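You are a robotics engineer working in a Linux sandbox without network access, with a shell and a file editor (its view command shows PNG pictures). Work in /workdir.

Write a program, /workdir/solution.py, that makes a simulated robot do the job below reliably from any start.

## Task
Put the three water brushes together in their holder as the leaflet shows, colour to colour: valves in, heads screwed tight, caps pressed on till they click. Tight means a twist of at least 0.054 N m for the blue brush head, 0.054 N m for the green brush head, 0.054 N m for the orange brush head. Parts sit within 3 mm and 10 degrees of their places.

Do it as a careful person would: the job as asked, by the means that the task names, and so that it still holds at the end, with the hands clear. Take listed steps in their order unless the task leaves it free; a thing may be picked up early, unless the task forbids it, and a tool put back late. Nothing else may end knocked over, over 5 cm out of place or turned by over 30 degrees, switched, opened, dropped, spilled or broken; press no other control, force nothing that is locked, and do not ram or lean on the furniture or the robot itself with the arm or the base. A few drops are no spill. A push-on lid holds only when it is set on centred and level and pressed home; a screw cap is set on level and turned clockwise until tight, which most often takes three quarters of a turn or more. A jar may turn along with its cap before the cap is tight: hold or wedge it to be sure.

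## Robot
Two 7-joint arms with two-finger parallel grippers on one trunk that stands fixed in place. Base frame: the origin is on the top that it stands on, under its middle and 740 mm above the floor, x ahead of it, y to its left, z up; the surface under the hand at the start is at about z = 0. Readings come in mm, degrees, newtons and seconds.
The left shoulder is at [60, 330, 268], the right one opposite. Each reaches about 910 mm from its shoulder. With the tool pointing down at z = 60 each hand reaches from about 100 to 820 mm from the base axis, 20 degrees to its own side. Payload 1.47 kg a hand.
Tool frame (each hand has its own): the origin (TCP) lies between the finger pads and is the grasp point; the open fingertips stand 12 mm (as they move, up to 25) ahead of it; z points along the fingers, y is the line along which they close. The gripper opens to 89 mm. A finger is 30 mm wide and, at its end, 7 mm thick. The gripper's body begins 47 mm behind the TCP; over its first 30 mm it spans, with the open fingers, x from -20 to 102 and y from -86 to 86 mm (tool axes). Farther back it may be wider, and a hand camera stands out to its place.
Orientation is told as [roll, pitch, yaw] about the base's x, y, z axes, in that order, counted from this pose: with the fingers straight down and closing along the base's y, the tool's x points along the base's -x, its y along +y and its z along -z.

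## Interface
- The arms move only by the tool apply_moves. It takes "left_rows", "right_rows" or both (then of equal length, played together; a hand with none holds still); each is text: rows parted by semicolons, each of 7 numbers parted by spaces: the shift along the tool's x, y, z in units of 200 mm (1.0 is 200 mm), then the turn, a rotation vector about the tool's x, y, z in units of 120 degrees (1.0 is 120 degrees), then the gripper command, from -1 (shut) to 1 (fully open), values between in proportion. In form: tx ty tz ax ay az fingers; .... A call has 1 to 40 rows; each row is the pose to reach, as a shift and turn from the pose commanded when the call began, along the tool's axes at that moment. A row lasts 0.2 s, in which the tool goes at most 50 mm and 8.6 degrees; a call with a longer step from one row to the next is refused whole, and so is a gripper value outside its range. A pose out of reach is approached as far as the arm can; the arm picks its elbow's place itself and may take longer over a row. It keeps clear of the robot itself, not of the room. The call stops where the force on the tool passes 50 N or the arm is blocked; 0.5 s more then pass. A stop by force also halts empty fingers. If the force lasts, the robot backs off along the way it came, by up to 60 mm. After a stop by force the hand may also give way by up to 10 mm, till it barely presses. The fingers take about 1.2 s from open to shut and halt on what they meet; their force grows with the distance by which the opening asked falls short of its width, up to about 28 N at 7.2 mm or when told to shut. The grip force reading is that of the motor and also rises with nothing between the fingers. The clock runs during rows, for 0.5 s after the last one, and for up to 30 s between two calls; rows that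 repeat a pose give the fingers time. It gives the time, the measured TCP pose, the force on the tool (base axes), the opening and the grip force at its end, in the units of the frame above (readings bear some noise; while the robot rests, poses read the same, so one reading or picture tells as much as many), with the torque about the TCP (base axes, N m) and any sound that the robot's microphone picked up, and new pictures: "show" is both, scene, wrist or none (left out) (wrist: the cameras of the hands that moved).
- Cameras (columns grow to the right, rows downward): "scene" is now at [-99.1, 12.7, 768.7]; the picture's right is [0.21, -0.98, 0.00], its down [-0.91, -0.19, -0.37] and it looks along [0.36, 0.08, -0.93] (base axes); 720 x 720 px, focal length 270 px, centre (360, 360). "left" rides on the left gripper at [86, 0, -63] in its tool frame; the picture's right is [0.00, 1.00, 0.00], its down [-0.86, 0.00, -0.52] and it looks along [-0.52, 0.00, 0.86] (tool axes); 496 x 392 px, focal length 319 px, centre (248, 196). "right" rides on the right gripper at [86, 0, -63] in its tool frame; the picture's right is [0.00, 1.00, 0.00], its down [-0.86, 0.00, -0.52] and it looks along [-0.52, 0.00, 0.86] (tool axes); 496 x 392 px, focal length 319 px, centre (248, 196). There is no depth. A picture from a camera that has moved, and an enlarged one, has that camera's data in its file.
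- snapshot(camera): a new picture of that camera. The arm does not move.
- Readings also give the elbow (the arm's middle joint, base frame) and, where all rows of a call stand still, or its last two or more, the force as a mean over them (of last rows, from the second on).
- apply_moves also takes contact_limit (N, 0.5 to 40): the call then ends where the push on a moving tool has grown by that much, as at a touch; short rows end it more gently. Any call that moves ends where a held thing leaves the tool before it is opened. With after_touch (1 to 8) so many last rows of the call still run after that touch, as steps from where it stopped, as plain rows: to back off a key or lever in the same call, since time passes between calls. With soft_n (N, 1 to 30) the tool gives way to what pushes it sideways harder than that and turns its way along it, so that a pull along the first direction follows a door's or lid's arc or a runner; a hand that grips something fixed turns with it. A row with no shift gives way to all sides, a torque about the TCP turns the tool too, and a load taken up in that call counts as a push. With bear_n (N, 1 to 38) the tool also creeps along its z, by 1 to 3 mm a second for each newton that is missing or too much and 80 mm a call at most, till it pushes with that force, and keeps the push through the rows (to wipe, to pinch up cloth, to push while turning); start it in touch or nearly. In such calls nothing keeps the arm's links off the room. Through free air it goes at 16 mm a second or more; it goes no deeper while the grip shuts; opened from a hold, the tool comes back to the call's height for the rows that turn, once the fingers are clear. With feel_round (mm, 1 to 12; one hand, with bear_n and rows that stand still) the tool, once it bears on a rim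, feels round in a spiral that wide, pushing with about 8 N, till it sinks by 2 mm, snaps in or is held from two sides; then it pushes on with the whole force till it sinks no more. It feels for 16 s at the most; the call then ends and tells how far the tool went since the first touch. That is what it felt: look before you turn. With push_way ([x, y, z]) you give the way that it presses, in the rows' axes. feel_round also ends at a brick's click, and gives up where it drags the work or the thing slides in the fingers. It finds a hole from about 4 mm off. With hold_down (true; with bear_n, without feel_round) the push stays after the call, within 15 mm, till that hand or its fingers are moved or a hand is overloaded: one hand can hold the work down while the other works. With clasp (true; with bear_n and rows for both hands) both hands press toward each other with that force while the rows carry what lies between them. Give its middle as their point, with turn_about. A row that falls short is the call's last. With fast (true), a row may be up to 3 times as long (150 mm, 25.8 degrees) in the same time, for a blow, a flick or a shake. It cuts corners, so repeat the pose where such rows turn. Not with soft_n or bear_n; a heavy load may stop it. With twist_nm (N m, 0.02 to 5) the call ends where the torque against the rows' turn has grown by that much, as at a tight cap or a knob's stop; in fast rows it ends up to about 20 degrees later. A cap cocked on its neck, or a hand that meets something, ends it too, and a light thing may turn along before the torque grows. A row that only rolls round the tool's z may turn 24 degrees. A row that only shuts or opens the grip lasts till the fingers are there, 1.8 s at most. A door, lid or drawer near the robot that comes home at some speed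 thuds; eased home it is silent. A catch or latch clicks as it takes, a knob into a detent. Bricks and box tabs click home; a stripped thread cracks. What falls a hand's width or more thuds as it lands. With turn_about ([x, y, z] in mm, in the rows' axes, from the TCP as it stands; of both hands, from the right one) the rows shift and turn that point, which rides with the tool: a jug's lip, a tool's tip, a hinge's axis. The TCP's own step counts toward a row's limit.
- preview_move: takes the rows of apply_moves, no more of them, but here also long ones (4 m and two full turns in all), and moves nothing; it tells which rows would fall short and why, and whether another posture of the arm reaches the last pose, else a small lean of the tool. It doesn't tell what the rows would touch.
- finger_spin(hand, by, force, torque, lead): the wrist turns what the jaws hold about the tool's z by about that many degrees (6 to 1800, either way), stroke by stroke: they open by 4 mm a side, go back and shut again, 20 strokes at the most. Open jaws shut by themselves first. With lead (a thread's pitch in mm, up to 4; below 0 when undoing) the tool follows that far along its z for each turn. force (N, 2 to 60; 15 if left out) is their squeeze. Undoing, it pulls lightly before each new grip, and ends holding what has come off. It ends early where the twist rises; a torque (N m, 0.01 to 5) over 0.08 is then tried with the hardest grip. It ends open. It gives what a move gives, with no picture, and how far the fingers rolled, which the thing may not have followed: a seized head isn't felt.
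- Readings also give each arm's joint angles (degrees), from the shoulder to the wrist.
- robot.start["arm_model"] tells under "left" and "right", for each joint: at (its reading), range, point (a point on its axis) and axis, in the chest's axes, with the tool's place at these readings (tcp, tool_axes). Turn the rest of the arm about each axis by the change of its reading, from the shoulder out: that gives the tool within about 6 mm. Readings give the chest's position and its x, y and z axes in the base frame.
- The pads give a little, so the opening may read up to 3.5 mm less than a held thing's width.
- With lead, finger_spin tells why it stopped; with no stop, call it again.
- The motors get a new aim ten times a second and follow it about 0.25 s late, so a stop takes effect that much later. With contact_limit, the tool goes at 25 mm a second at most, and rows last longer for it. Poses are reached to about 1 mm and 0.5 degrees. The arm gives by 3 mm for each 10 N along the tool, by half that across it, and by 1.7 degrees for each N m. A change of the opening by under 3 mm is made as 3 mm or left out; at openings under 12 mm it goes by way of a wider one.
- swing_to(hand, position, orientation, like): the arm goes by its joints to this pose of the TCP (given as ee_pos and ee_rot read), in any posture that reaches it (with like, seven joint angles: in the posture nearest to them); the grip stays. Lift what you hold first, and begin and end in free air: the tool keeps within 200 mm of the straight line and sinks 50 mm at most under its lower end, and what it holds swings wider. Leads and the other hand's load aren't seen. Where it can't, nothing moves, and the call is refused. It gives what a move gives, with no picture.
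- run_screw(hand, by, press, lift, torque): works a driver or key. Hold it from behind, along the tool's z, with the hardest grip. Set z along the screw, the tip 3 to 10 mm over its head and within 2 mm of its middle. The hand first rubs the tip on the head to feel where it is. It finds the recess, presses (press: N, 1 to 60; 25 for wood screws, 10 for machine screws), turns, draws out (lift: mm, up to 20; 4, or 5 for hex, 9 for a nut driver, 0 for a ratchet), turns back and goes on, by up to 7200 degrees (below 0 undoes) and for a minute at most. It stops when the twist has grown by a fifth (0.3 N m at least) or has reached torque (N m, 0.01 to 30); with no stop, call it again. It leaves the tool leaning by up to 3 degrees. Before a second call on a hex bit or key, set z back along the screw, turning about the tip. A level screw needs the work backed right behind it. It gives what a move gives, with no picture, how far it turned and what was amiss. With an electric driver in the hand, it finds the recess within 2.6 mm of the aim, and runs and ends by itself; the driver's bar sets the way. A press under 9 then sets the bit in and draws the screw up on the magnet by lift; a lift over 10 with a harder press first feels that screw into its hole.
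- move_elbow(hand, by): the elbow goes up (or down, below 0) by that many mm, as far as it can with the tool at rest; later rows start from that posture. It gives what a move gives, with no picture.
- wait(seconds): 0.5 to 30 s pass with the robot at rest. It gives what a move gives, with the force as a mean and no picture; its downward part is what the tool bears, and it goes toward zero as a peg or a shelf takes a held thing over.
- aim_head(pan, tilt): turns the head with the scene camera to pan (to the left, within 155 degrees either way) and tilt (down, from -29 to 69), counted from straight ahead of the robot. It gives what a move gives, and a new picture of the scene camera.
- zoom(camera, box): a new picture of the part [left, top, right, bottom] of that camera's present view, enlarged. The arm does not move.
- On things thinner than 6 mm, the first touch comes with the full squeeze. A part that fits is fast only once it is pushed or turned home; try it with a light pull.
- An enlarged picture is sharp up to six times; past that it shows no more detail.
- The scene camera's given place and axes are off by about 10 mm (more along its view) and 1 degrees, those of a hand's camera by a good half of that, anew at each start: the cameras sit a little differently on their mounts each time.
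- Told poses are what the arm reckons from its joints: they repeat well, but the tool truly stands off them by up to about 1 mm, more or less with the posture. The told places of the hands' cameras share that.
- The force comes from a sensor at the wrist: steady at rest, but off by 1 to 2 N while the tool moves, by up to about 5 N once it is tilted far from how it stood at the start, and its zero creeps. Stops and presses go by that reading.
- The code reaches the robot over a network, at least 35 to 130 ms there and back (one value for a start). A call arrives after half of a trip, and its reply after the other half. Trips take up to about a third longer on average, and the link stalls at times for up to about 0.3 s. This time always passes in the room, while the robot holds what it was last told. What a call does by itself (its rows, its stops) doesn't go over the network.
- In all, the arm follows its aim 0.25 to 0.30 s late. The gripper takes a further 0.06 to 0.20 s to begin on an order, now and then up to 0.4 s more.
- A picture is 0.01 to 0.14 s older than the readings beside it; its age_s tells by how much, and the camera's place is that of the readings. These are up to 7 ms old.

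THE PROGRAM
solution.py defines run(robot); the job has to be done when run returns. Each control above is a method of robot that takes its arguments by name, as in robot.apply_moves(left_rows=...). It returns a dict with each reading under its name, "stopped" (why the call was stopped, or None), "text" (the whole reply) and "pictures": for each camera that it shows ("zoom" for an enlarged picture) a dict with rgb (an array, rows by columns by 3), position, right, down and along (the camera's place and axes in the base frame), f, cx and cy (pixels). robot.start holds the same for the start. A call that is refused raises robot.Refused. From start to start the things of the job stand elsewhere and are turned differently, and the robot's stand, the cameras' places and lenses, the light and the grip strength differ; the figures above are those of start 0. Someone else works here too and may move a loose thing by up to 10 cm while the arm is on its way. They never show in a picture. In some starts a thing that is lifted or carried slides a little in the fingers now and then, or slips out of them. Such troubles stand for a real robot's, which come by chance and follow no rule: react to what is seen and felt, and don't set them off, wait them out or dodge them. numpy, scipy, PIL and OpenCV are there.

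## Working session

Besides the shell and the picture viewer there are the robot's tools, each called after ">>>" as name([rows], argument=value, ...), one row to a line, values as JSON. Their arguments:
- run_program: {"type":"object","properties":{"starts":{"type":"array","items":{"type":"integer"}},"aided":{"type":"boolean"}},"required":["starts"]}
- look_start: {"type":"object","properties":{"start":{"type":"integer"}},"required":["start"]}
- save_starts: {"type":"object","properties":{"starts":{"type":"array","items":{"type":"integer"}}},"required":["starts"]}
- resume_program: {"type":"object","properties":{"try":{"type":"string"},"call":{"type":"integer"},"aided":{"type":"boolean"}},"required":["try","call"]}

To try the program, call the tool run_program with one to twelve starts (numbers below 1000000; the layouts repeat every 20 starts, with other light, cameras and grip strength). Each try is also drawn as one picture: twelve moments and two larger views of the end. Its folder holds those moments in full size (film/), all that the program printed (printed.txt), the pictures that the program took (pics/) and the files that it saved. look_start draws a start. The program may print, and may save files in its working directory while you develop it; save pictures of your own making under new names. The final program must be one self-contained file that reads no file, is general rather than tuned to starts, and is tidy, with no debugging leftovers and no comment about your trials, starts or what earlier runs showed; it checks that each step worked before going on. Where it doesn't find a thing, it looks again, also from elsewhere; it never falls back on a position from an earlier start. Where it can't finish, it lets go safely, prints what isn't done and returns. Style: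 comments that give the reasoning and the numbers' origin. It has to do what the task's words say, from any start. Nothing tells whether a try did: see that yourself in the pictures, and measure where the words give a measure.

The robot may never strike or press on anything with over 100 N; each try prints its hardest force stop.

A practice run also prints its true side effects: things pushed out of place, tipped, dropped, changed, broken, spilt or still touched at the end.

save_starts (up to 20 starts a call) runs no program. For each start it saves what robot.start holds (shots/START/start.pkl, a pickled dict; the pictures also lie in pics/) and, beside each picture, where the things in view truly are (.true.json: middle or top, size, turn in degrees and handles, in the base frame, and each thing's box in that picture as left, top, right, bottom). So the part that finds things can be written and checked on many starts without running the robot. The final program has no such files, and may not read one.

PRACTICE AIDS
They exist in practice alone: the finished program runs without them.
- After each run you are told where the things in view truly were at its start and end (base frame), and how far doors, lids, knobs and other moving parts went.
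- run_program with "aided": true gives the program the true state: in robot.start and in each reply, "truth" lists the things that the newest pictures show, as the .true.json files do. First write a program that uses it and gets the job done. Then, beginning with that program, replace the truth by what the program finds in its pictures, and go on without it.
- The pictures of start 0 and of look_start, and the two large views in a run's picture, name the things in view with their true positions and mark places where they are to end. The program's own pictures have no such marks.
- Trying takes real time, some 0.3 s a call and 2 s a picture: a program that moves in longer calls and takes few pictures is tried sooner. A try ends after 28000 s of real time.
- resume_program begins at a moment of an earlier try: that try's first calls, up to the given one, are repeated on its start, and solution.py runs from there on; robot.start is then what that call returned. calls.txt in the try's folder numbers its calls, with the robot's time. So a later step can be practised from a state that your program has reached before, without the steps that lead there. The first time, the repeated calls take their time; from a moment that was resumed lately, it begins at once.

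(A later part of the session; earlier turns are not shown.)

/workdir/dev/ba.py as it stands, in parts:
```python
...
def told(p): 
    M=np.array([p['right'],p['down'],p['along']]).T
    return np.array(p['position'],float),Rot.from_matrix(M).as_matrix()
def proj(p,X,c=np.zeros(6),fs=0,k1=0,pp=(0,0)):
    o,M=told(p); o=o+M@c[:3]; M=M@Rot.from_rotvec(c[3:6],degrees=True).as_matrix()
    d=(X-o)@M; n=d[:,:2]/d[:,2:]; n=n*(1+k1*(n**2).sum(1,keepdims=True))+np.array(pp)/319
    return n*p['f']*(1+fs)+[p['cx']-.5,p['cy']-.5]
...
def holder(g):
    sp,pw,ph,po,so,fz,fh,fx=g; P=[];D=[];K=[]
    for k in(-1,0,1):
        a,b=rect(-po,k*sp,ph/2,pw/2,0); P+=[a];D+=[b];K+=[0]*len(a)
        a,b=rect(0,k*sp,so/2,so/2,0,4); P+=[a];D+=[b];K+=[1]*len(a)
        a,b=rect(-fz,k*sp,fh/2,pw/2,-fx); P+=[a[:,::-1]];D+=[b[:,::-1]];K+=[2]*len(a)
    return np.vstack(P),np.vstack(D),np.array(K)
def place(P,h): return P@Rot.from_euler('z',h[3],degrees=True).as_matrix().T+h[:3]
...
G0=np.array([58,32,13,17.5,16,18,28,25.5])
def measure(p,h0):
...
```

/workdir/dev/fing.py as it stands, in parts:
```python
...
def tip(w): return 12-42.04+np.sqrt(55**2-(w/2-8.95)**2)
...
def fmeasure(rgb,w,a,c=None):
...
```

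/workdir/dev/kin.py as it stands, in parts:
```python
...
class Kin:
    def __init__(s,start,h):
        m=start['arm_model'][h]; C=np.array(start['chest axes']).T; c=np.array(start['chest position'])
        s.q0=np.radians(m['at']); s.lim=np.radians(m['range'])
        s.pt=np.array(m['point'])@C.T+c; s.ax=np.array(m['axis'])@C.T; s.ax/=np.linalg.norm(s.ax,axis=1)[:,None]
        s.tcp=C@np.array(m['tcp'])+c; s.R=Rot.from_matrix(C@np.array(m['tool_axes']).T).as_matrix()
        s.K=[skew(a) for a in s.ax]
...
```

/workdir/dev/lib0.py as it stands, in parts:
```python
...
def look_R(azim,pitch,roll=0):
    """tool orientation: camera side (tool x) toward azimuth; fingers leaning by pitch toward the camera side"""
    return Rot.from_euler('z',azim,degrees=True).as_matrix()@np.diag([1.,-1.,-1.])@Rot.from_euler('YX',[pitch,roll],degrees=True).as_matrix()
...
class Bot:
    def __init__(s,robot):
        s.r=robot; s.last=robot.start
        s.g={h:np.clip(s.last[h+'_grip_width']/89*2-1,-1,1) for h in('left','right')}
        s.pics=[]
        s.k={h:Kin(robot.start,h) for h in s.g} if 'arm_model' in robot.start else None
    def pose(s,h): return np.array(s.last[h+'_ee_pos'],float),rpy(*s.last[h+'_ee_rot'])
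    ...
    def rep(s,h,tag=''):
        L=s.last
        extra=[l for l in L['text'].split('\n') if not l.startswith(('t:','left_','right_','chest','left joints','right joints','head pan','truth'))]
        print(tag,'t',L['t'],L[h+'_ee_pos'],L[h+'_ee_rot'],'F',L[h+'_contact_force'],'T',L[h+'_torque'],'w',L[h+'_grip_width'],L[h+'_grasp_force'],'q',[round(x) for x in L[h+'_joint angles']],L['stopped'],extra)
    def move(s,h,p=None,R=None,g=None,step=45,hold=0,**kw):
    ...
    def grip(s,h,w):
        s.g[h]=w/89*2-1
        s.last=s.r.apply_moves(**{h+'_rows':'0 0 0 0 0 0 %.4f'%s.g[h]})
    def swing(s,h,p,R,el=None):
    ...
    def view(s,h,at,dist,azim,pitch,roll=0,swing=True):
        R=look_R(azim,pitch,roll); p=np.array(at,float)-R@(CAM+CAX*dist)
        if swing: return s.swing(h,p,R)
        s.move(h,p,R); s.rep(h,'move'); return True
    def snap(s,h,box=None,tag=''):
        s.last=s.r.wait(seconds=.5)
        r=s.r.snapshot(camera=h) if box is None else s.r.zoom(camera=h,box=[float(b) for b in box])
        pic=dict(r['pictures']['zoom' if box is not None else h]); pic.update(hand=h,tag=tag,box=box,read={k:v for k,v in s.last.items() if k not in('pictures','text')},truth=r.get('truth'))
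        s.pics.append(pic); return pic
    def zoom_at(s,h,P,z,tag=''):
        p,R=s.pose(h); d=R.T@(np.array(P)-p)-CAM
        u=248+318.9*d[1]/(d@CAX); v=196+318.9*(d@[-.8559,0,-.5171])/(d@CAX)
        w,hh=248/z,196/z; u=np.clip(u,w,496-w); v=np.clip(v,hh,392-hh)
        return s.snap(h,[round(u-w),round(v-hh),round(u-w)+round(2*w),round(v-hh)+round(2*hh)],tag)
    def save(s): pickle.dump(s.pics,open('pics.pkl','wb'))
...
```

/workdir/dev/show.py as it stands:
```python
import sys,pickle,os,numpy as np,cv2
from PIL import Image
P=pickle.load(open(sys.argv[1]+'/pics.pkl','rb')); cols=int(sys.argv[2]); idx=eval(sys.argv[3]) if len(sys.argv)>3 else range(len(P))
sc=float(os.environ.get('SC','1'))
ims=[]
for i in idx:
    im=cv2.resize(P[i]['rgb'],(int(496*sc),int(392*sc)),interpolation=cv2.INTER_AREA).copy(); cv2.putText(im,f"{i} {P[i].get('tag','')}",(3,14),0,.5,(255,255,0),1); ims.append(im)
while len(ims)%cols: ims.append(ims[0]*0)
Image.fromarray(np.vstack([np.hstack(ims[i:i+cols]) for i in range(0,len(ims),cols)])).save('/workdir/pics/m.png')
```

View /workdir/pics/m.png

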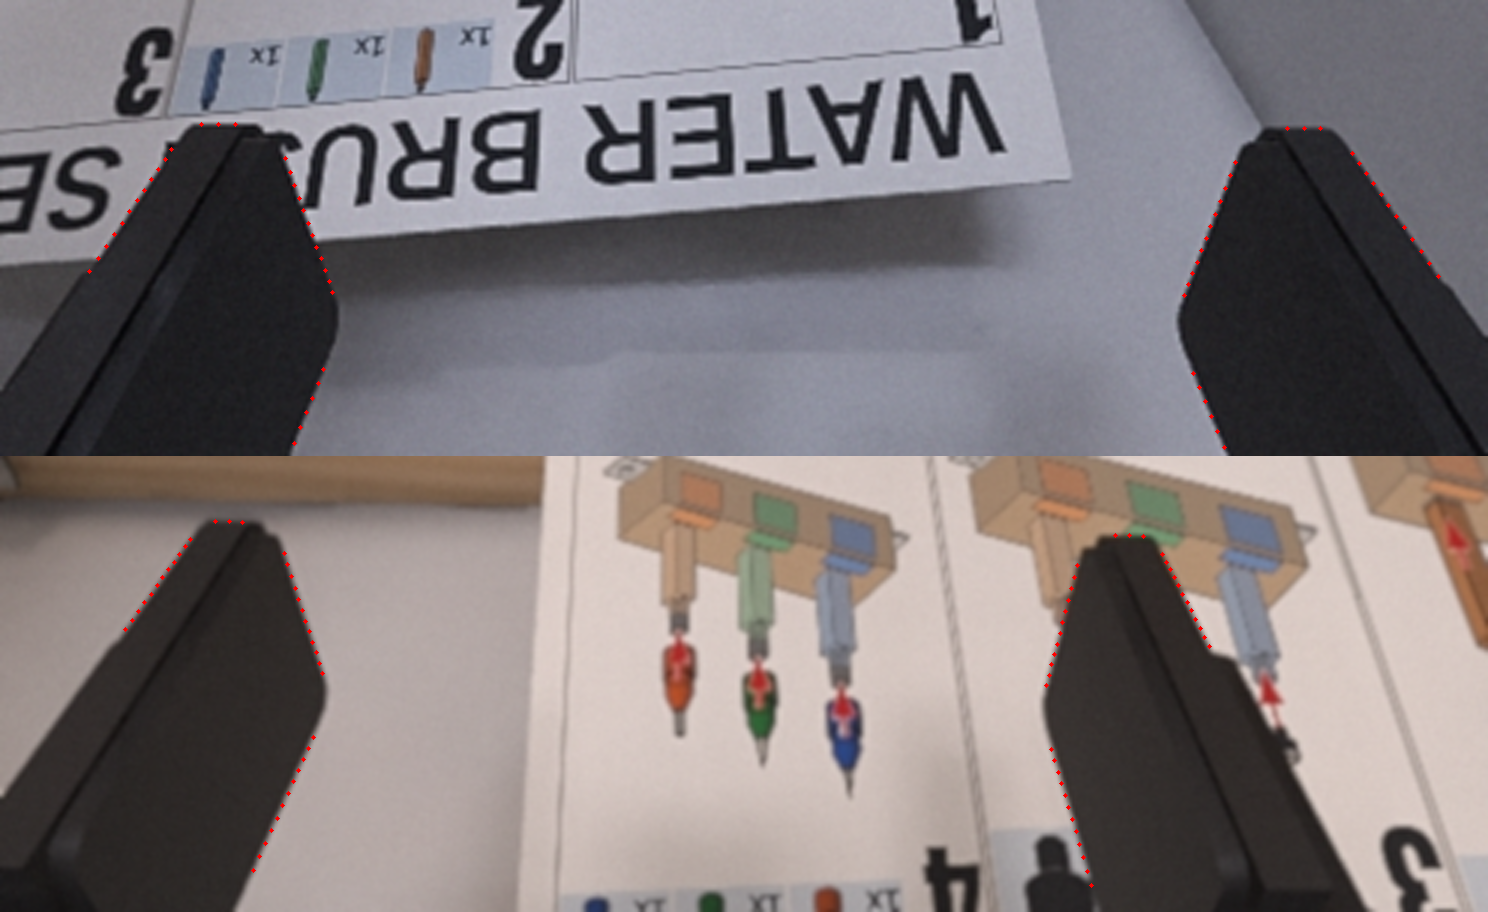

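```bash
cd /workdir; cat > /tmp/t.py <<'EOF'
import sys; sys.path.insert(0,'dev')
from fing import *
A=np.array([0.56,14.8,6.46,16.1,1.19,0])
Pa=pickle.load(open('runs/004_start17/pics.pkl','rb'))
C={}
for h in('left','right'):
    cs=[]
    for p in Pa:
        if p['hand']!=h: continue
        w=p['read'][h+'_grip_width']
        if w<50: continue
        m,n,ok,c=fmeasure(p['rgb'],w,A); m,n,ok,c=fmeasure(p['rgb'],w,A,c); print(h,w,c)
        if w>80: cs.append(c)
    C[h]=np.median(cs,0)
print(C)
Ps=[p for p in Pa if p['tag']=='hold']; h0=np.array([366,138,40,0.])
P,D,K=holder(G0)
for p in Ps:
    m,n,ok,x,r=measure(p,h0); ok&=K==0
    r=least_squares(lambda h:((proj(p,place(P,h),C[p['hand']])-m)*n).sum(1)[ok],h0,loss='soft_l1',f_scale=.3)
    r2=least_squares(lambda h:((proj(p,place(P,np.r_[h[:2],39.5,h[2]]),C[p['hand']])-m)*n).sum(1)[ok],h0[[0,1,3]],loss='soft_l1',f_scale=.3)
    print(p['hand'],r.x,np.median(np.abs(r.fun)).round(2),r2.x,told(p)[0]-h0[:3])
EOF
python3 /tmp/t.py
```

```text
left 88.9 [-2.978 -4.397  0.526  0.03  -0.085  0.127]
left 60.1 [-3.093 -6.137  1.145 -0.949 -0.04   0.121]
left 88.9 [-3.004 -4.309  0.492  0.08  -0.087  0.116]
left 88.9 [-2.474 -4.529  0.599 -0.054 -0.338  0.19 ]
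left 88.9 [-2.738 -4.502  0.58  -0.03  -0.212  0.167]
left 88.9 [-2.998 -4.344  0.469  0.034 -0.119  0.087]
left 88.9 [-2.151 -4.591  0.619 -0.094 -0.458  0.231]
left 88.9 [-3.503 -5.28   1.007 -0.557  0.096  0.068]
left 88.9 [-2.375 -4.257  0.452  0.103 -0.359  0.218]
left 88.9 [-2.661 -4.673  0.63  -0.13  -0.218  0.204]
right 88.9 [ 0.145 -0.825  0.12  -0.3   -0.219  0.902]
right 60.1 [ 0.035 -0.78  -0.037 -0.29  -0.196  0.836]
right 88.9 [ 0.285 -0.773 -0.008 -0.27  -0.292  0.905]
right 88.9 [-0.016 -0.875  0.04  -0.335 -0.164  0.888]
right 88.9 [-0.303 -0.945 -0.008 -0.347 -0.024  0.828]
right 88.9 [-0.448 -0.785 -0.072 -0.293  0.012  0.796]
right 88.9 [-0.908 -0.174 -0.178  0.038  0.203  0.785]
right 88.9 [ 0.24  -0.795 -0.025 -0.3   -0.269  0.92 ]
right 88.9 [ 0.129 -0.8    0.014 -0.318 -0.209  0.91 ]
{'left': array([-2.738, -4.502,  0.58 , -0.03 , -0.212,  0.167]), 'right': array([ 0.056, -0.797, -0.008, -0.3  , -0.187,  0.895])}
right [365.19  139.923  40.417  -0.251] 0.17 [364.47  139.895  -0.25 ] [109.7  12.6 162. ]
right [365.095 140.495  40.246  -0.048] 0.2 [364.862 140.249  -0.051] [ 53.4  94.3 233.1]
right [365.41  140.033  40.117   0.102] 0.19 [365.697 140.115   0.099] [-100.7  -25.5  178.6]
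right [365.142 140.323  40.614  -0.   ] 0.18 [365.331 139.781  -0.002] [-45.8 102.4 162.1]
right [366.122 140.17   40.104  -0.065] 0.24 [366.004 140.159  -0.067] [ 40.1  12.5 309.1]
right [365.232 140.535  39.556   0.098] 0.19 [365.249 140.566   0.098] [ -69.4 -118.5  163.6]
left [365.14  138.341  38.146   0.097] 0.13 [366.249 138.512   0.086] [109.5  11.5 159.2]
left [365.247 137.993  38.376   0.255] 0.16 [365.585 138.43    0.252] [ 52.9  92.7 230.9]
left [365.201 139.006  37.952   0.533] 0.12 [364.442 138.886   0.528] [-101.2  -28.   176.4]
left [364.547 137.775  37.892   0.191] 0.14 [364.865 137.624   0.19 ] [ 34.  -39.1 283. ]
left [365.411 138.654  38.395   0.48 ] 0.13 [365.188 139.248   0.474] [-45.7 101.1 159.1]
left [365.12  137.262  39.04    0.074] 0.16 [365.214 137.276   0.073] [ 40.3  11.2 307.1]
left [364.568 139.6    37.109   0.56 ] 0.11 [363.808 138.21    0.564] [ -70.5 -119.8  161.4]
```

```bash
cd /workdir
cat >> dev/lib0.py <<'EOF'
def tipz(w): return 12-42.04+np.sqrt(55**2-(w/2-8.95)**2)
def frame(o,a,xdir):
    a=np.array(a,float); a/=np.linalg.norm(a); x=np.array(xdir,float); x-=a*(a@x); x/=np.linalg.norm(x)
    return np.array(o,float),np.c_[x,np.cross(a,x),a]
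def dirv(d): return np.array([np.cos(np.radians(d)),np.sin(np.radians(d)),0])
def pick_lying(b,h,c,az,L,s,tau,w,op=12,low=1.0,dip=0):
    a=dirv(az)*np.cos(np.radians(dip))-np.array([0,0,np.sin(np.radians(dip))]); o=np.array(c,float)-a*L/2; G=o+a*s; R=look_R(az,-tau); t=np.radians(tau)
    zl=low+tipz(w)*np.cos(t)+max(0,15.5*np.sin(t)-3*(np.sin(t)+np.cos(t)-1))
    # contact chord centre
    q=np.array([[15.5,25],[-15.5,25],[15.5,-15]]); 
    xs=np.linspace(-40,40,161); p=np.array([0,0,zl]); pts=(np.outer(xs,dirv(az))+[0,0,G[2]]-p)@R
    m=(np.abs(pts[:,0])<15.5)&(pts[:,2]<tipz(w)); p=G-dirv(az)*xs[m].mean(); p[2]=zl
    print('chord',np.ptp(xs[m]))
    b.grip(h,w+op); b.swing(h,p+[0,0,70],R); b.move(h,p+[0,0,15],R); b.move(h,p,R,contact_limit=6); b.rep(h,'down')
    b.grip(h,0); b.rep(h,'grip'); p,R=b.pose(h)
    po,Rp=frame(o,a,[0,0,1]); b.snap(h,tag='gripped'); b.move(h,p+[0,0,120]); b.rep(h,'lift')
    return R.T@(po-p),R.T@Rp
def tool_for(hold,o,side):
    po,Rp=frame(o,[0,0,1],dirv(side)); R=Rp@hold[1].T; return po-R@hold[0],R
EOF
cat > dev/e3.py <<'EOF'
def run(robot):
    b=Bot(robot); h='left'
    b.swing('right',[330,-150,300],look_R(-90,0))
    b.view('right',[365,80,50],260,-150,-35)
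    for c,az,y,err in (([322,283,7.5],14,80.4,[0,0,0]),([404,443,7.5],17,138.4,[1.2,0,0]),([351,346,7.5],9,196.4,[1.5,1.5,0])):
        hold=pick_lying(b,h,c,az,97,68,25,15)
        S=np.array([365.1,y,38.2])
        p,R=tool_for(hold,S+err,90)
        b.swing(h,p+[0,0,60],R); b.move(h,p+[0,0,5],R); b.move(h,p+[0,0,5],R); b.rep(h,'hover'); print(p+[0,0,5])
        b.snap(h,tag='hover'); b.zoom_at('right',S+[0,0,5],4,'hover')
        b.move(h,p+[0,0,-6],R,contact_limit=4,step=2); b.rep(h,'try')
        if b.pose(h)[0][2]>p[2]-3:
            b.last=robot.apply_moves(left_rows=';'.join(['0 0 0 0 0 0 -1']*3),bear_n=8,feel_round=4,push_way=list(map(float,R.T@[0,0,-1]))); b.rep(h,'feel')
        b.zoom_at('right',S+[0,0,5],4,'in')
        b.move(h,b.pose(h)[0]*[1,1,0]+[0,0,p[2]-40],R,contact_limit=10,step=3); b.rep(h,'bottom'); print('depth',p[2]-b.pose(h)[0][2])
        b.grip(h,30); b.rep(h,'open'); p,R=b.pose(h); b.move(h,p-R[:,2]*40); b.move(h,p-R[:,2]*40+[0,0,80]); b.snap('right',tag='done')
    b.save()
EOF
cat dev/kin.py dev/lib0.py dev/e3.py > solution.py
```

```text
(no output)
```

>>> run_program(starts=[17], aided=true)

```text
start 17: the program ran to its end; ended at 112 s after 77 calls; force stops 0; side effects: none; picture: runs/006_start17/film.png
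truly, at the start (base frame, mm): blue brush barrel middle [351.0, 346.0, 8.0], turned -81.0 degrees; flow valve middle [326.0, 238.0, 9.0], turned 10.0 degrees; green brush barrel middle [404.0, 443.0, 8.0], turned -73.0 degrees; flow valve middle [229.0, 78.0, 9.0], turned 43.0 degrees; orange brush barrel middle [322.0, 283.0, 8.0], turned -76.0 degrees; flow valve middle [177.0, 61.0, 9.0], turned 90.0 degrees; blue brush head middle [278.0, 62.0, 8.0], turned 6.0 degrees; blue brush cap middle [262.0, 200.0, 10.0], turned -53.0 degrees; green brush head middle [432.0, 251.0, 8.0], turned 36.0 degrees; green brush cap middle [437.0, 171.0, 10.0], turned 120.0 degrees; orange brush head middle [236.0, -177.0, 8.0], turned -153.0 degrees; orange brush cap middle [308.0, 164.0, 10.0], turned 107.0 degrees; water brush leaflet middle [582.0, 82.0, 133.0], turned -88.0 degrees; peg board middle [315.0, -84.0, 11.0], turned -86.0 degrees
truly, at the end (base frame, mm): blue brush barrel middle [365.0, 198.0, 56.0], turned 179.0 degrees; flow valve middle [326.0, 238.0, 9.0], turned 10.0 degrees; green brush barrel middle [365.0, 140.0, 56.0], turned 180.0 degrees; flow valve middle [229.0, 78.0, 9.0], turned 43.0 degrees; orange brush barrel middle [365.0, 82.0, 56.0], turned 179.0 degrees; flow valve middle [177.0, 61.0, 9.0], turned 90.0 degrees; blue brush head middle [278.0, 62.0, 8.0], turned 6.0 degrees; blue brush cap middle [262.0, 200.0, 10.0], turned -53.0 degrees; green brush head middle [432.0, 251.0, 8.0], turned 36.0 degrees; green brush cap middle [437.0, 171.0, 10.0], turned 120.0 degrees; orange brush head middle [236.0, -177.0, 8.0], turned -153.0 degrees; orange brush cap middle [308.0, 164.0, 10.0], turned 107.0 degrees; peg board middle [315.0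, -84.0, 11.0], turned -86.0 degrees; water brush leaflet middle [582.0, 82.0, 133.0], turned -88.0 degrees; palette disc middle [385.0, -378.0, 18.0], turned -90.0 degrees
```

```bash
cd /workdir; R=$(ls -d runs/* | tail -1); grep -v wanted $R/log.txt | cut -c1-420; SC=.75 python3 dev/show.py $R 5
```

```text
swing t 6.1 [330.4, -150.1, 299.5] [-0.2, 0.2, 90.2] F [0.0, -0.1, 0.2] T [0.01, 0.0, 0.01] w 88.9 0.0 q [34, -30, 0, 133, 0, 77, 124] None []
swing t 11.3 [251.6, 14.5, 153.4] [-0.1, -34.9, 29.9] F [-0.6, 1.3, 0.6] T [-0.17, -0.05, -0.12] w 88.9 0.1 q [63, -20, 0, 159, -61, 21, -93] None []
chord 19.0
swing t 16.7 [343.8, 287.9, 98.6] [0.1, -25.0, -166.2] F [0.3, -0.4, -0.2] T [0.05, 0.04, -0.03] w 26.8 0.0 q [-2, -3, 5, 143, 8, 65, 12] None []
down t 18.9 [344.1, 288.1, 29.9] [0.0, -25.0, -166.0] F [0.2, -0.1, 0.0] T [0.02, 0.03, 0.0] w 26.8 0.1 q [-1, 7, 5, 145, 9, 52, 11] None []
grip t 20.5 [344.2, 288.2, 29.9] [0.0, -25.0, -166.0] F [0.0, -0.1, 0.0] T [0.02, 0.01, 0.0] w 15.1 26.8 q [-1, 7, 5, 145, 9, 52, 11] None []
lift t 22.9 [343.6, 287.9, 149.4] [0.0, -25.0, -166.1] F [0.2, -0.3, -0.2] T [0.04, 0.03, -0.02] w 15.1 26.7 q [4, -9, -1, 140, 7, 74, 13] None []
swing t 27.0 [365.2, 103.0, 170.2] [-0.1, 65.0, 90.0] F [0.2, -0.3, -0.1] T [0.02, 0.02, -0.02] w 15.1 26.5 q [6, -10, 0, 155, 80, 66, -142] None []
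hover t 28.8 [364.1, 102.5, 114.0] [0.1, 65.1, 90.0] F [0.2, -0.1, 0.1] T [0.03, 0.03, -0.03] w 15.1 27.2 q [6, 2, 1, 154, 85, 65, -153] None []
[364.77487169 102.8        114.49855898]
try t 32.7 [365.4, 103.6, 110.5] [0.1, 65.0, 90.0] F [0.4, -0.4, -0.1] T [0.02, 0.03, -0.06] w 15.1 27.2 q [6, 2, 0, 154, 85, 65, -154] stopped in row 5 (left hand): the force on the tool changed by as much as was asked; the commanded pose now lies on the row's line, as far along as the tool got ["stopped in row 5 (left hand): the force on the tool changed by as much as was asked; the commanded pose now lies on the r
feel t 37.5 [366.7, 104.7, 78.3] [-0.3, 65.7, 89.7] F [-0.1, -0.1, 0.5] T [0.04, 0.04, -0.04] w 14.8 26.3 q [6, 10, 0, 152, 88, 65, -160] stopped in row 3 (left hand): it sank and bears again, or is held from two sides; the commanded pose is now the measured one ['the left tool went since the first touch: [1.0, 1.3, -32.3]', 'stopped in row 3 (left hand): it sank and bears again, or is held from two sides; the comman
bottom t 39.8 [366.8, 104.8, 78.4] [-0.1, 65.3, 89.7] F [-0.5, -0.7, 0.8] T [0.01, 0.02, 0.0] w 14.8 26.8 q [6, 10, 0, 152, 88, 65, -160] stopped in row 3 (left hand): the force on the tool changed by as much as was asked; the commanded pose now lies on the row's line, as far along as the tool got ["stopped in row 3 (left hand): the force on the tool changed by as much as was asked; the commanded pose now lies on the
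depth 31.098558980445375
open t 41.0 [366.8, 104.8, 78.3] [-0.2, 65.3, 89.7] F [0.2, -0.3, -0.1] T [0.01, 0.02, -0.02] w 29.9 0.0 q [6, 10, 0, 152, 88, 65, -160] None []
chord 19.0
swing t 49.1 [425.8, 449.7, 99.5] [0.0, -25.0, -162.9] F [-0.1, -0.3, 0.0] T [0.04, -0.01, -0.02] w 26.8 0.0 q [-16, 14, -2, 121, 0, 70, -1] None []
down t 51.3 [426.1, 449.9, 29.3] [0.0, -25.0, -163.0] F [0.3, -0.4, 0.3] T [0.07, 0.03, -0.04] w 26.8 0.1 q [-18, 22, 0, 122, -1, 60, 0] None []
grip t 52.8 [426.1, 449.9, 29.5] [0.0, -25.0, -163.0] F [-0.2, -0.4, 1.1] T [0.06, 0.0, -0.02] w 15.1 26.4 q [-18, 22, 0, 123, -1, 60, 0] None []
lift t 55.1 [425.4, 449.2, 149.5] [0.1, -25.0, -163.1] F [0.2, -0.5, -0.3] T [0.06, 0.05, -0.03] w 15.1 27.0 q [-18, 9, 0, 118, 0, 78, -1] None []
swing t 59.1 [367.0, 160.4, 169.8] [0.2, 65.0, 89.9] F [0.3, -0.1, -0.3] T [0.0, 0.03, -0.04] w 14.8 27.0 q [-5, -9, -1, 154, 70, 73, -143] None []
hover t 60.9 [365.8, 159.5, 114.9] [0.0, 64.9, 90.3] F [0.3, -0.2, 0.0] T [0.03, 0.02, -0.04] w 14.8 27.0 q [-4, 1, -1, 154, 75, 69, -154] None []
[366.43708814 160.4        114.85169987]
try t 64.9 [367.1, 159.5, 111.4] [0.0, 64.9, 89.8] F [0.4, -0.1, 0.5] T [0.04, 0.02, -0.04] w 14.8 26.9 q [-4, 2, -1, 153, 74, 69, -154] stopped in row 4 (left hand): the force on the tool changed by as much as was asked; the commanded pose now lies on the row's line, as far along as the tool got ["stopped in row 4 (left hand): the force on the tool changed by as much as was asked; the commanded pose now lies on the 
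feel t 72.7 [366.5, 163.7, 77.9] [0.9, 66.2, 90.3] F [0.2, -0.2, 1.0] T [0.01, 0.03, -0.04] w 14.8 27.0 q [-5, 11, -1, 151, 76, 70, -161] stopped in row 3 (left hand): it sank and bears again, or is held from two sides; the commanded pose is now the measured one ['the left tool went since the first touch: [-0.6, 3.7, -33.3]', 'stopped in row 3 (left hand): it sank and bears again, or is held from two sides; the comma
bottom t 75.0 [366.7, 163.3, 78.1] [1.1, 65.6, 90.4] F [0.1, -0.4, 0.6] T [0.03, 0.04, -0.05] w 14.8 26.7 q [-5, 10, -1, 151, 76, 69, -160] stopped in row 3 (left hand): the force on the tool changed by as much as was asked; the commanded pose now lies on the row's line, as far along as the tool got ["stopped in row 3 (left hand): the force on the tool changed by as much as was asked; the commanded pose now lies on t
depth 31.75169986937003
open t 76.3 [366.6, 163.4, 78.1] [-0.2, 65.5, 89.8] F [0.3, 0.0, -0.1] T [0.0, 0.02, -0.04] w 29.9 0.1 q [-5, 10, -1, 152, 77, 69, -161] None []
chord 19.0
swing t 84.5 [373.1, 349.8, 98.7] [-0.1, -25.1, -170.8] F [0.3, -0.4, 0.0] T [0.06, 0.04, -0.03] w 26.8 0.2 q [-7, 2, 2, 136, 2, 67, 3] None []
down t 86.7 [373.2, 349.8, 29.5] [0.0, -24.8, -170.8] F [0.0, -0.6, 0.6] T [0.07, 0.02, -0.03] w 26.8 0.0 q [-7, 12, 2, 138, 2, 54, 3] None []
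grip t 88.1 [373.2, 349.9, 29.6] [0.0, -24.8, -170.8] F [0.0, -0.4, 0.7] T [0.05, 0.03, -0.02] w 14.8 26.1 q [-7, 12, 2, 139, 2, 54, 3] None []
lift t 90.5 [373.8, 350.2, 149.6] [0.0, -24.8, -170.9] F [0.2, -0.4, 0.0] T [0.06, 0.03, -0.02] w 14.8 26.8 q [-7, -3, 2, 133, 2, 75, 3] None []
swing t 94.5 [366.9, 220.1, 169.0] [0.5, 65.2, 90.5] F [0.2, -0.1, -0.2] T [0.01, 0.02, -0.03] w 14.8 26.6 q [-18, -7, -1, 152, 61, 80, -146] None []
hover t 96.4 [367.5, 220.6, 114.1] [0.6, 65.1, 90.6] F [0.2, -0.2, -0.1] T [0.02, 0.01, -0.02] w 14.8 27.0 q [-17, 4, 0, 151, 64, 75, -155] None []
[366.9791394  220.         114.23677557]
try t 100.2 [367.0, 220.3, 109.4] [0.6, 65.5, 90.6] F [-0.3, 0.0, 0.6] T [0.08, 0.07, -0.05] w 14.8 26.8 q [-17, 5, 0, 151, 64, 75, -156] stopped in row 5 (left hand): the force on the tool changed by as much as was asked; the commanded pose now lies on the row's line, as far along as the tool got ["stopped in row 5 (left hand): the force on the tool changed by as much as was asked; the commanded pose now lies on the
feel t 105.1 [366.7, 221.1, 77.4] [0.7, 66.2, 90.5] F [0.4, -0.2, 0.8] T [0.06, 0.03, -0.05] w 14.8 27.0 q [-17, 12, 0, 149, 66, 73, -161] stopped in row 3 (left hand): it sank and bears again, or is held from two sides; the commanded pose is now the measured one ['the left tool went since the first touch: [-0.2, 0.7, -31.9]', 'stopped in row 3 (left hand): it sank and bears again, or is held from two sides; the comm
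bottom t 107.4 [366.7, 221.1, 77.5] [0.5, 65.9, 90.2] F [0.3, -0.5, 0.3] T [0.0, 0.04, -0.05] w 14.8 26.5 q [-17, 12, 0, 149, 66, 73, -161] stopped in row 3 (left hand): the force on the tool changed by as much as was asked; the commanded pose now lies on the row's line, as far along as the tool got ["stopped in row 3 (left hand): the force on the tool changed by as much as was asked; the commanded pose now lies on t
depth 31.73677557486897
open t 108.6 [366.7, 221.1, 77.5] [0.5, 65.9, 90.2] F [0.5, -0.3, -0.1] T [0.0, 0.04, -0.06] w 29.9 0.1 q [-17, 12, 0, 149, 66, 73, -161] None []
```

View /workdir/pics/m.png

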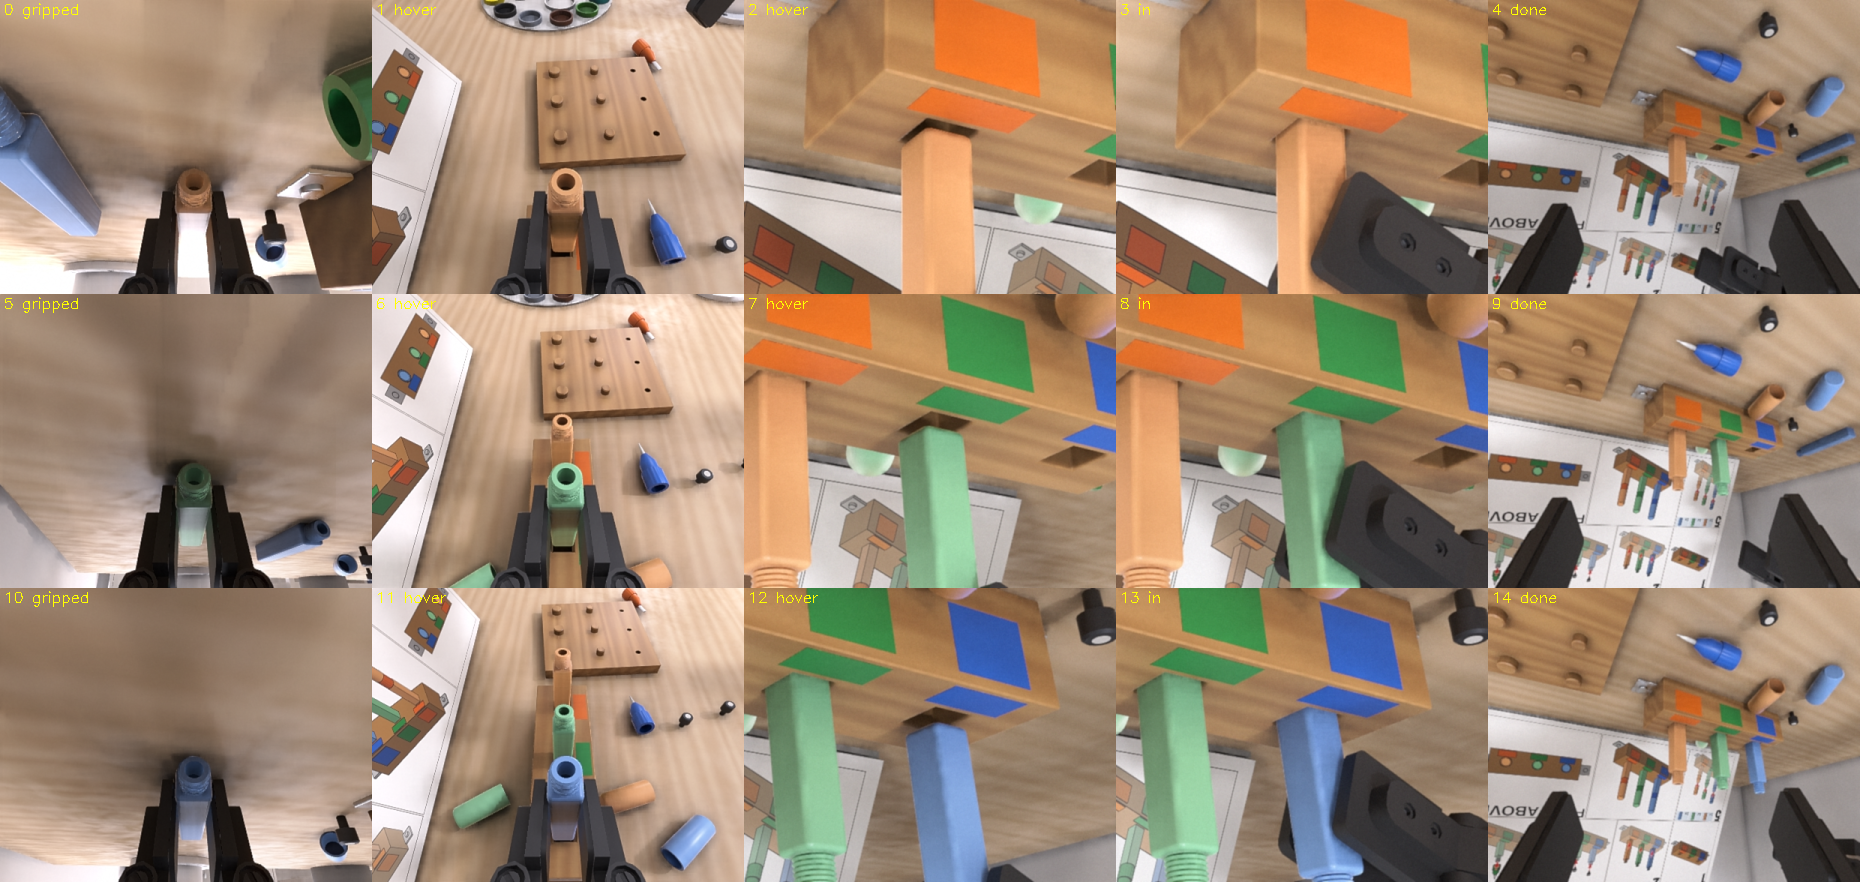

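```bash
cd /workdir
python3 - <<'EOF'
import pickle
d=pickle.load(open('/workdir/shots/17/start.pkl','rb'))
s=open('/workdir/dev/lib0.py').read()
s=s.replace("s.k={h:Kin(robot.start,h) for h in s.g} if 'arm_model' in robot.start else None","s.k={h:Kin(ARM,h) for h in s.g}; print(list(robot.start))")
s=s.replace("extra=[l for l in L['text'].split('\\n') if not l.startswith(('t:',","extra=[l for l in L['text'].split('\\n') if not l.startswith(('stopped','t:',").replace("L['stopped'],extra","(L['stopped'] or '').split(';')[0],extra")
s+="ARM="+repr({k:d[k] for k in('arm_model','chest axes','chest position')})+"\n"
open('/workdir/dev/lib0.py','w').write(s)
EOF
cat > dev/e4.py <<'EOF'
def feel(b,h,r=3,n=8):
    R=b.pose(h)[1]
    b.last=b.r.apply_moves(**{h+'_rows':';'.join(['0 0 0 0 0 0 %f'%b.g[h]]*3)},bear_n=n,feel_round=r,push_way=list(map(float,R.T@[0,0,-1]))); b.rep(h,'feel')
def press(b,h,n,rows=10):
    R=b.pose(h)[1]
    b.last=b.r.apply_moves(**{h+'_rows':';'.join(['0 0 0 0 0 0 %f'%b.g[h]]*rows)},bear_n=n,push_way=list(map(float,R.T@[0,0,-1]))); b.rep(h,'press%d'%n)
def run(robot):
    b=Bot(robot); h='right'
    b.swing('left',[330,380,300],look_R(30,0))
    b.view('left',[365,140,110],260,120,-40)
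    for c,y,err in (([229,78],82,[0,0,0]),([177,61],140,[1.5,0,0]),([326,238],198,[0,-2,0])):
        R=look_R(90 if c[0]<300 else 180,0); p=np.array([*c,10+25.]); 
        if c[0]>300: b.swing('left',[200,380,450],look_R(30,0)); R=look_R(160,0)
        b.grip(h,24); b.swing(h,p+[0,0,150],R); b.move(h,p+[0,0,15],R); b.move(h,p,R,contact_limit=6); b.rep(h,'down'); b.grip(h,0); b.rep(h,'grip'); z0=b.pose(h)[0][2]
        b.move(h,p+[0,0,120],R)
        p=np.array([365,y,104.5+z0])+err; R=look_R(90,0) if c[0]<300 else R
        b.move(h,p+[0,0,15],R);  b.move(h,p+[0,0,4],R); b.rep(h,'hover'); b.snap(h,tag='hover')
        if c[0]<300: b.zoom_at('left',[365,y,110],5,'hover')
        b.move(h,p+[0,0,-12],R,contact_limit=3,step=2); b.rep(h,'try'); print(b.pose(h)[0]-p)
        if b.pose(h)[0][2]>p[2]-2.5: feel(b,h); print(b.pose(h)[0]-p)
        press(b,h,8); print(b.pose(h)[0]-p); press(b,h,20); print(b.pose(h)[0]-p)
        b.grip(h,24); b.move(h,b.pose(h)[0]+[0,0,25]); b.snap(h,tag='done')
        if c[0]<300: b.zoom_at('left',[365,y,110],5,'done')
        b.move(h,b.pose(h)[0]+[0,0,45])
    b.save()
EOF
cat dev/kin.py dev/lib0.py dev/e4.py > solution.py; tail -2 runs/006_start17/calls.txt
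```

```text
76 111.5 s wait
77 111.6 s snapshot
```

>>> resume_program(try="runs/006_start17", call=77, aided=true)

```text
start 17: the program ran to its end; ended at 222 s after 68 calls; force stops 0; side effects: none; picture: runs/007_start17/film.png
truly, at the start (base frame, mm): blue brush barrel middle [351.0, 346.0, 8.0], turned -81.0 degrees; flow valve middle [326.0, 238.0, 9.0], turned 10.0 degrees; green brush barrel middle [404.0, 443.0, 8.0], turned -73.0 degrees; flow valve middle [229.0, 78.0, 9.0], turned 43.0 degrees; orange brush barrel middle [322.0, 283.0, 8.0], turned -76.0 degrees; flow valve middle [177.0, 61.0, 9.0], turned 90.0 degrees; blue brush head middle [278.0, 62.0, 8.0], turned 6.0 degrees; blue brush cap middle [262.0, 200.0, 10.0], turned -53.0 degrees; green brush head middle [432.0, 251.0, 8.0], turned 36.0 degrees; green brush cap middle [437.0, 171.0, 10.0], turned 120.0 degrees; orange brush head middle [236.0, -177.0, 8.0], turned -153.0 degrees; orange brush cap middle [308.0, 164.0, 10.0], turned 107.0 degrees; water brush leaflet middle [582.0, 82.0, 133.0], turned -88.0 degrees; peg board middle [315.0, -84.0, 11.0], turned -86.0 degrees
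truly, at the end (base frame, mm): blue brush barrel middle [365.0, 198.0, 56.0], turned -180.0 degrees; flow valve middle [365.0, 198.0, 104.0], turned 9.0 degrees; green brush barrel middle [365.0, 140.0, 56.0], turned -180.0 degrees; flow valve middle [365.0, 82.0, 104.0], turned 43.0 degrees; orange brush barrel middle [365.0, 82.0, 56.0], turned -180.0 degrees; flow valve middle [365.0, 140.0, 104.0], turned 96.0 degrees; blue brush head middle [278.0, 62.0, 8.0], turned 6.0 degrees; blue brush cap middle [262.0, 200.0, 10.0], turned -53.0 degrees; green brush head middle [432.0, 251.0, 8.0], turned 36.0 degrees; green brush cap middle [437.0, 171.0, 10.0], turned 120.0 degrees; orange brush head middle [236.0, -177.0, 8.0], turned -153.0 degrees; orange brush cap middle [308.0, 164.0, 10.0], turned 107.0 degrees; water brush leaflet middle [582.0, 82.0, 133.0], turned -88.0 degrees; peg board middle [315.0, -84.0, 11.0], turned -86.0 degrees
```

```bash
cd /workdir; R=$(ls -d runs/* | tail -1); grep -v wanted $R/log.txt | sed 's/q \[[^]]*\]//' | cut -c1-330; SC=.75 python3 dev/show.py $R 4
```

```text
['stopped', 'text', 't', 'left_ee_pos', 'left_ee_rot', 'left_contact_force', 'left_torque', 'left_grip_width', 'left_grasp_force', 'left_joint angles', 'left_elbow', 'right_ee_pos', 'right_ee_rot', 'right_contact_force', 'right_torque', 'right_grip_width', 'right_grasp_force', 'right_joint angles', 'right_elbow', 'chest position
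swing t 115.8 [329.9, 380.1, 300.0] [0.1, 0.1, -150.2] F [0.0, -0.2, -0.3] T [0.02, 0.01, 0.0] w 29.9 0.1   []
swing t 118.0 [295.0, 260.9, 201.2] [0.2, -39.8, -60.0] F [0.5, 0.0, 0.0] T [0.01, 0.06, -0.02] w 29.9 0.2   []
swing t 122.2 [228.9, 78.2, 184.9] [-0.1, 0.2, -90.0] F [-0.2, -0.4, 0.0] T [0.07, -0.04, 0.0] w 24.4 0.0   []
down t 124.6 [229.4, 78.6, 35.5] [0.0, -0.1, -89.9] F [-0.1, -0.4, 0.1] T [0.06, -0.02, 0.01] w 24.4 0.0   []
grip t 125.8 [229.4, 78.6, 35.4] [0.0, -0.1, -89.9] F [0.1, -0.5, 0.1] T [0.08, 0.02, 0.01] w 11.7 26.3   []
hover t 129.3 [364.9, 82.5, 143.4] [0.1, -0.3, -89.8] F [-0.4, -0.4, -0.3] T [0.05, -0.05, 0.01] w 11.7 26.9   []
try t 133.2 [365.2, 81.8, 139.3] [0.1, -0.3, -89.8] F [-0.2, -0.6, 0.5] T [0.08, -0.03, 0.01] w 11.7 27.2  stopped in row 5 (right hand): the force on the tool changed by as much as was asked []
[ 0.2 -0.2 -0.6]
feel t 136.6 [365.6, 84.3, 130.7] [0.0, 0.0, -89.8] F [-0.5, -0.5, 0.6] T [0.07, -0.07, 0.0] w 11.7 27.1  stopped in row 3 (right hand): it sank and bears again, or is held from two sides ['the right tool went since the first touch: [-0.1, 2.0, -9.0]']
[ 0.6  2.3 -9.2]
press8 t 139.2 [366.2, 85.2, 130.7] [0.1, 0.1, -89.8] F [-1.1, -1.7, 8.1] T [-0.02, 0.01, 0.01] w 11.7 26.7   []
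[ 1.2  3.2 -9.2]
press20 t 141.8 [367.2, 86.7, 130.5] [0.2, 0.4, -89.8] F [-5.1, -6.7, 21.1] T [-0.08, 0.15, -0.01] w 11.7 26.8   []
[ 2.2  4.7 -9.4]
swing t 150.6 [177.3, 60.7, 184.7] [0.0, -0.1, -89.9] F [-0.3, -0.4, -0.2] T [0.07, -0.05, 0.0] w 23.7 0.1   []
down t 153.9 [176.1, 61.0, 34.9] [0.0, 0.5, -90.3] F [-0.2, -0.3, -0.2] T [0.06, -0.03, 0.01] w 23.7 0.0   []
grip t 155.3 [176.1, 61.0, 34.9] [0.0, 0.5, -90.3] F [-0.1, -0.4, -0.1] T [0.07, -0.01, 0.01] w 12.0 26.6   []
hover t 159.0 [366.3, 139.6, 143.2] [-0.1, 0.0, -90.2] F [-0.4, -0.7, 0.0] T [0.11, -0.05, 0.01] w 12.0 27.0   []
try t 162.8 [367.0, 140.3, 138.8] [-0.1, -0.1, -90.3] F [-0.2, -0.3, 0.4] T [0.03, -0.03, 0.01] w 12.0 27.4  stopped in row 5 (right hand): the force on the tool changed by as much as was asked []
[ 0.5  0.3 -0.6]
feel t 180.1 [367.4, 138.4, 139.0] [0.5, 0.7, -89.9] F [-0.1, 0.9, 7.9] T [0.16, -0.02, 0.01] w 12.0 27.2   ['the right tool went since the first touch: [0.2, -2.0, 0.0]']
[ 0.9 -1.6 -0.4]
press8 t 182.7 [367.8, 138.3, 139.0] [0.5, 0.6, -90.0] F [-0.3, 0.2, 8.3] T [0.1, -0.04, 0.01] w 12.0 26.0   []
[ 1.3 -1.7 -0.4]
press20 t 185.3 [368.9, 140.2, 138.9] [0.8, 1.0, -90.0] F [-0.9, -1.2, 20.0] T [0.04, -0.03, 0.01] w 12.0 26.8   []
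[ 2.4  0.2 -0.5]
swing t 194.2 [200.1, 380.7, 450.2] [0.1, 0.1, -149.8] F [0.1, -0.2, -0.1] T [0.03, 0.03, 0.01] w 29.9 0.0   []
swing t 197.9 [325.8, 238.2, 185.6] [0.0, 0.0, -19.7] F [0.0, -0.5, -0.1] T [0.08, -0.01, 0.0] w 23.7 0.1   []
down t 200.7 [326.2, 237.8, 34.9] [-0.1, 0.0, -19.9] F [-0.2, -0.5, 0.0] T [0.07, -0.02, 0.01] w 23.7 0.0   []
grip t 201.9 [326.2, 237.8, 34.9] [-0.1, 0.0, -19.8] F [-0.1, -0.6, 0.1] T [0.09, 0.0, 0.01] w 12.0 27.6   []
hover t 205.0 [365.1, 195.6, 143.2] [0.1, -0.1, -19.9] F [-0.3, -0.3, 0.1] T [0.04, -0.04, 0.01] w 12.0 26.7   []
try t 207.8 [365.4, 196.1, 138.8] [0.0, -0.1, -19.9] F [0.2, -0.4, 0.4] T [0.06, 0.04, 0.0] w 12.0 26.3  stopped in row 5 (right hand): the force on the tool changed by as much as was asked []
[ 0.4  0.1 -0.6]
feel t 212.7 [365.4, 201.0, 130.1] [-0.1, 0.1, -19.9] F [-0.3, -0.6, 0.5] T [0.08, -0.02, 0.01] w 12.0 26.9  stopped in row 3 (right hand): it sank and bears again, or is held from two sides ['the right tool went since the first touch: [-0.6, 3.6, -9.0]']
[ 0.4  5.  -9.3]
press8 t 215.4 [366.1, 201.7, 130.1] [0.0, 0.0, -19.9] F [-1.4, -4.5, 8.9] T [-0.05, 0.03, 0.01] w 12.0 27.1   []
[ 1.1  5.7 -9.3]
press20 t 218.0 [366.5, 202.0, 129.6] [0.2, 0.0, -19.9] F [-4.1, -8.4, 18.9] T [-0.15, 0.11, 0.0] w 12.0 26.8   []
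[ 1.5  6.  -9.8]
```

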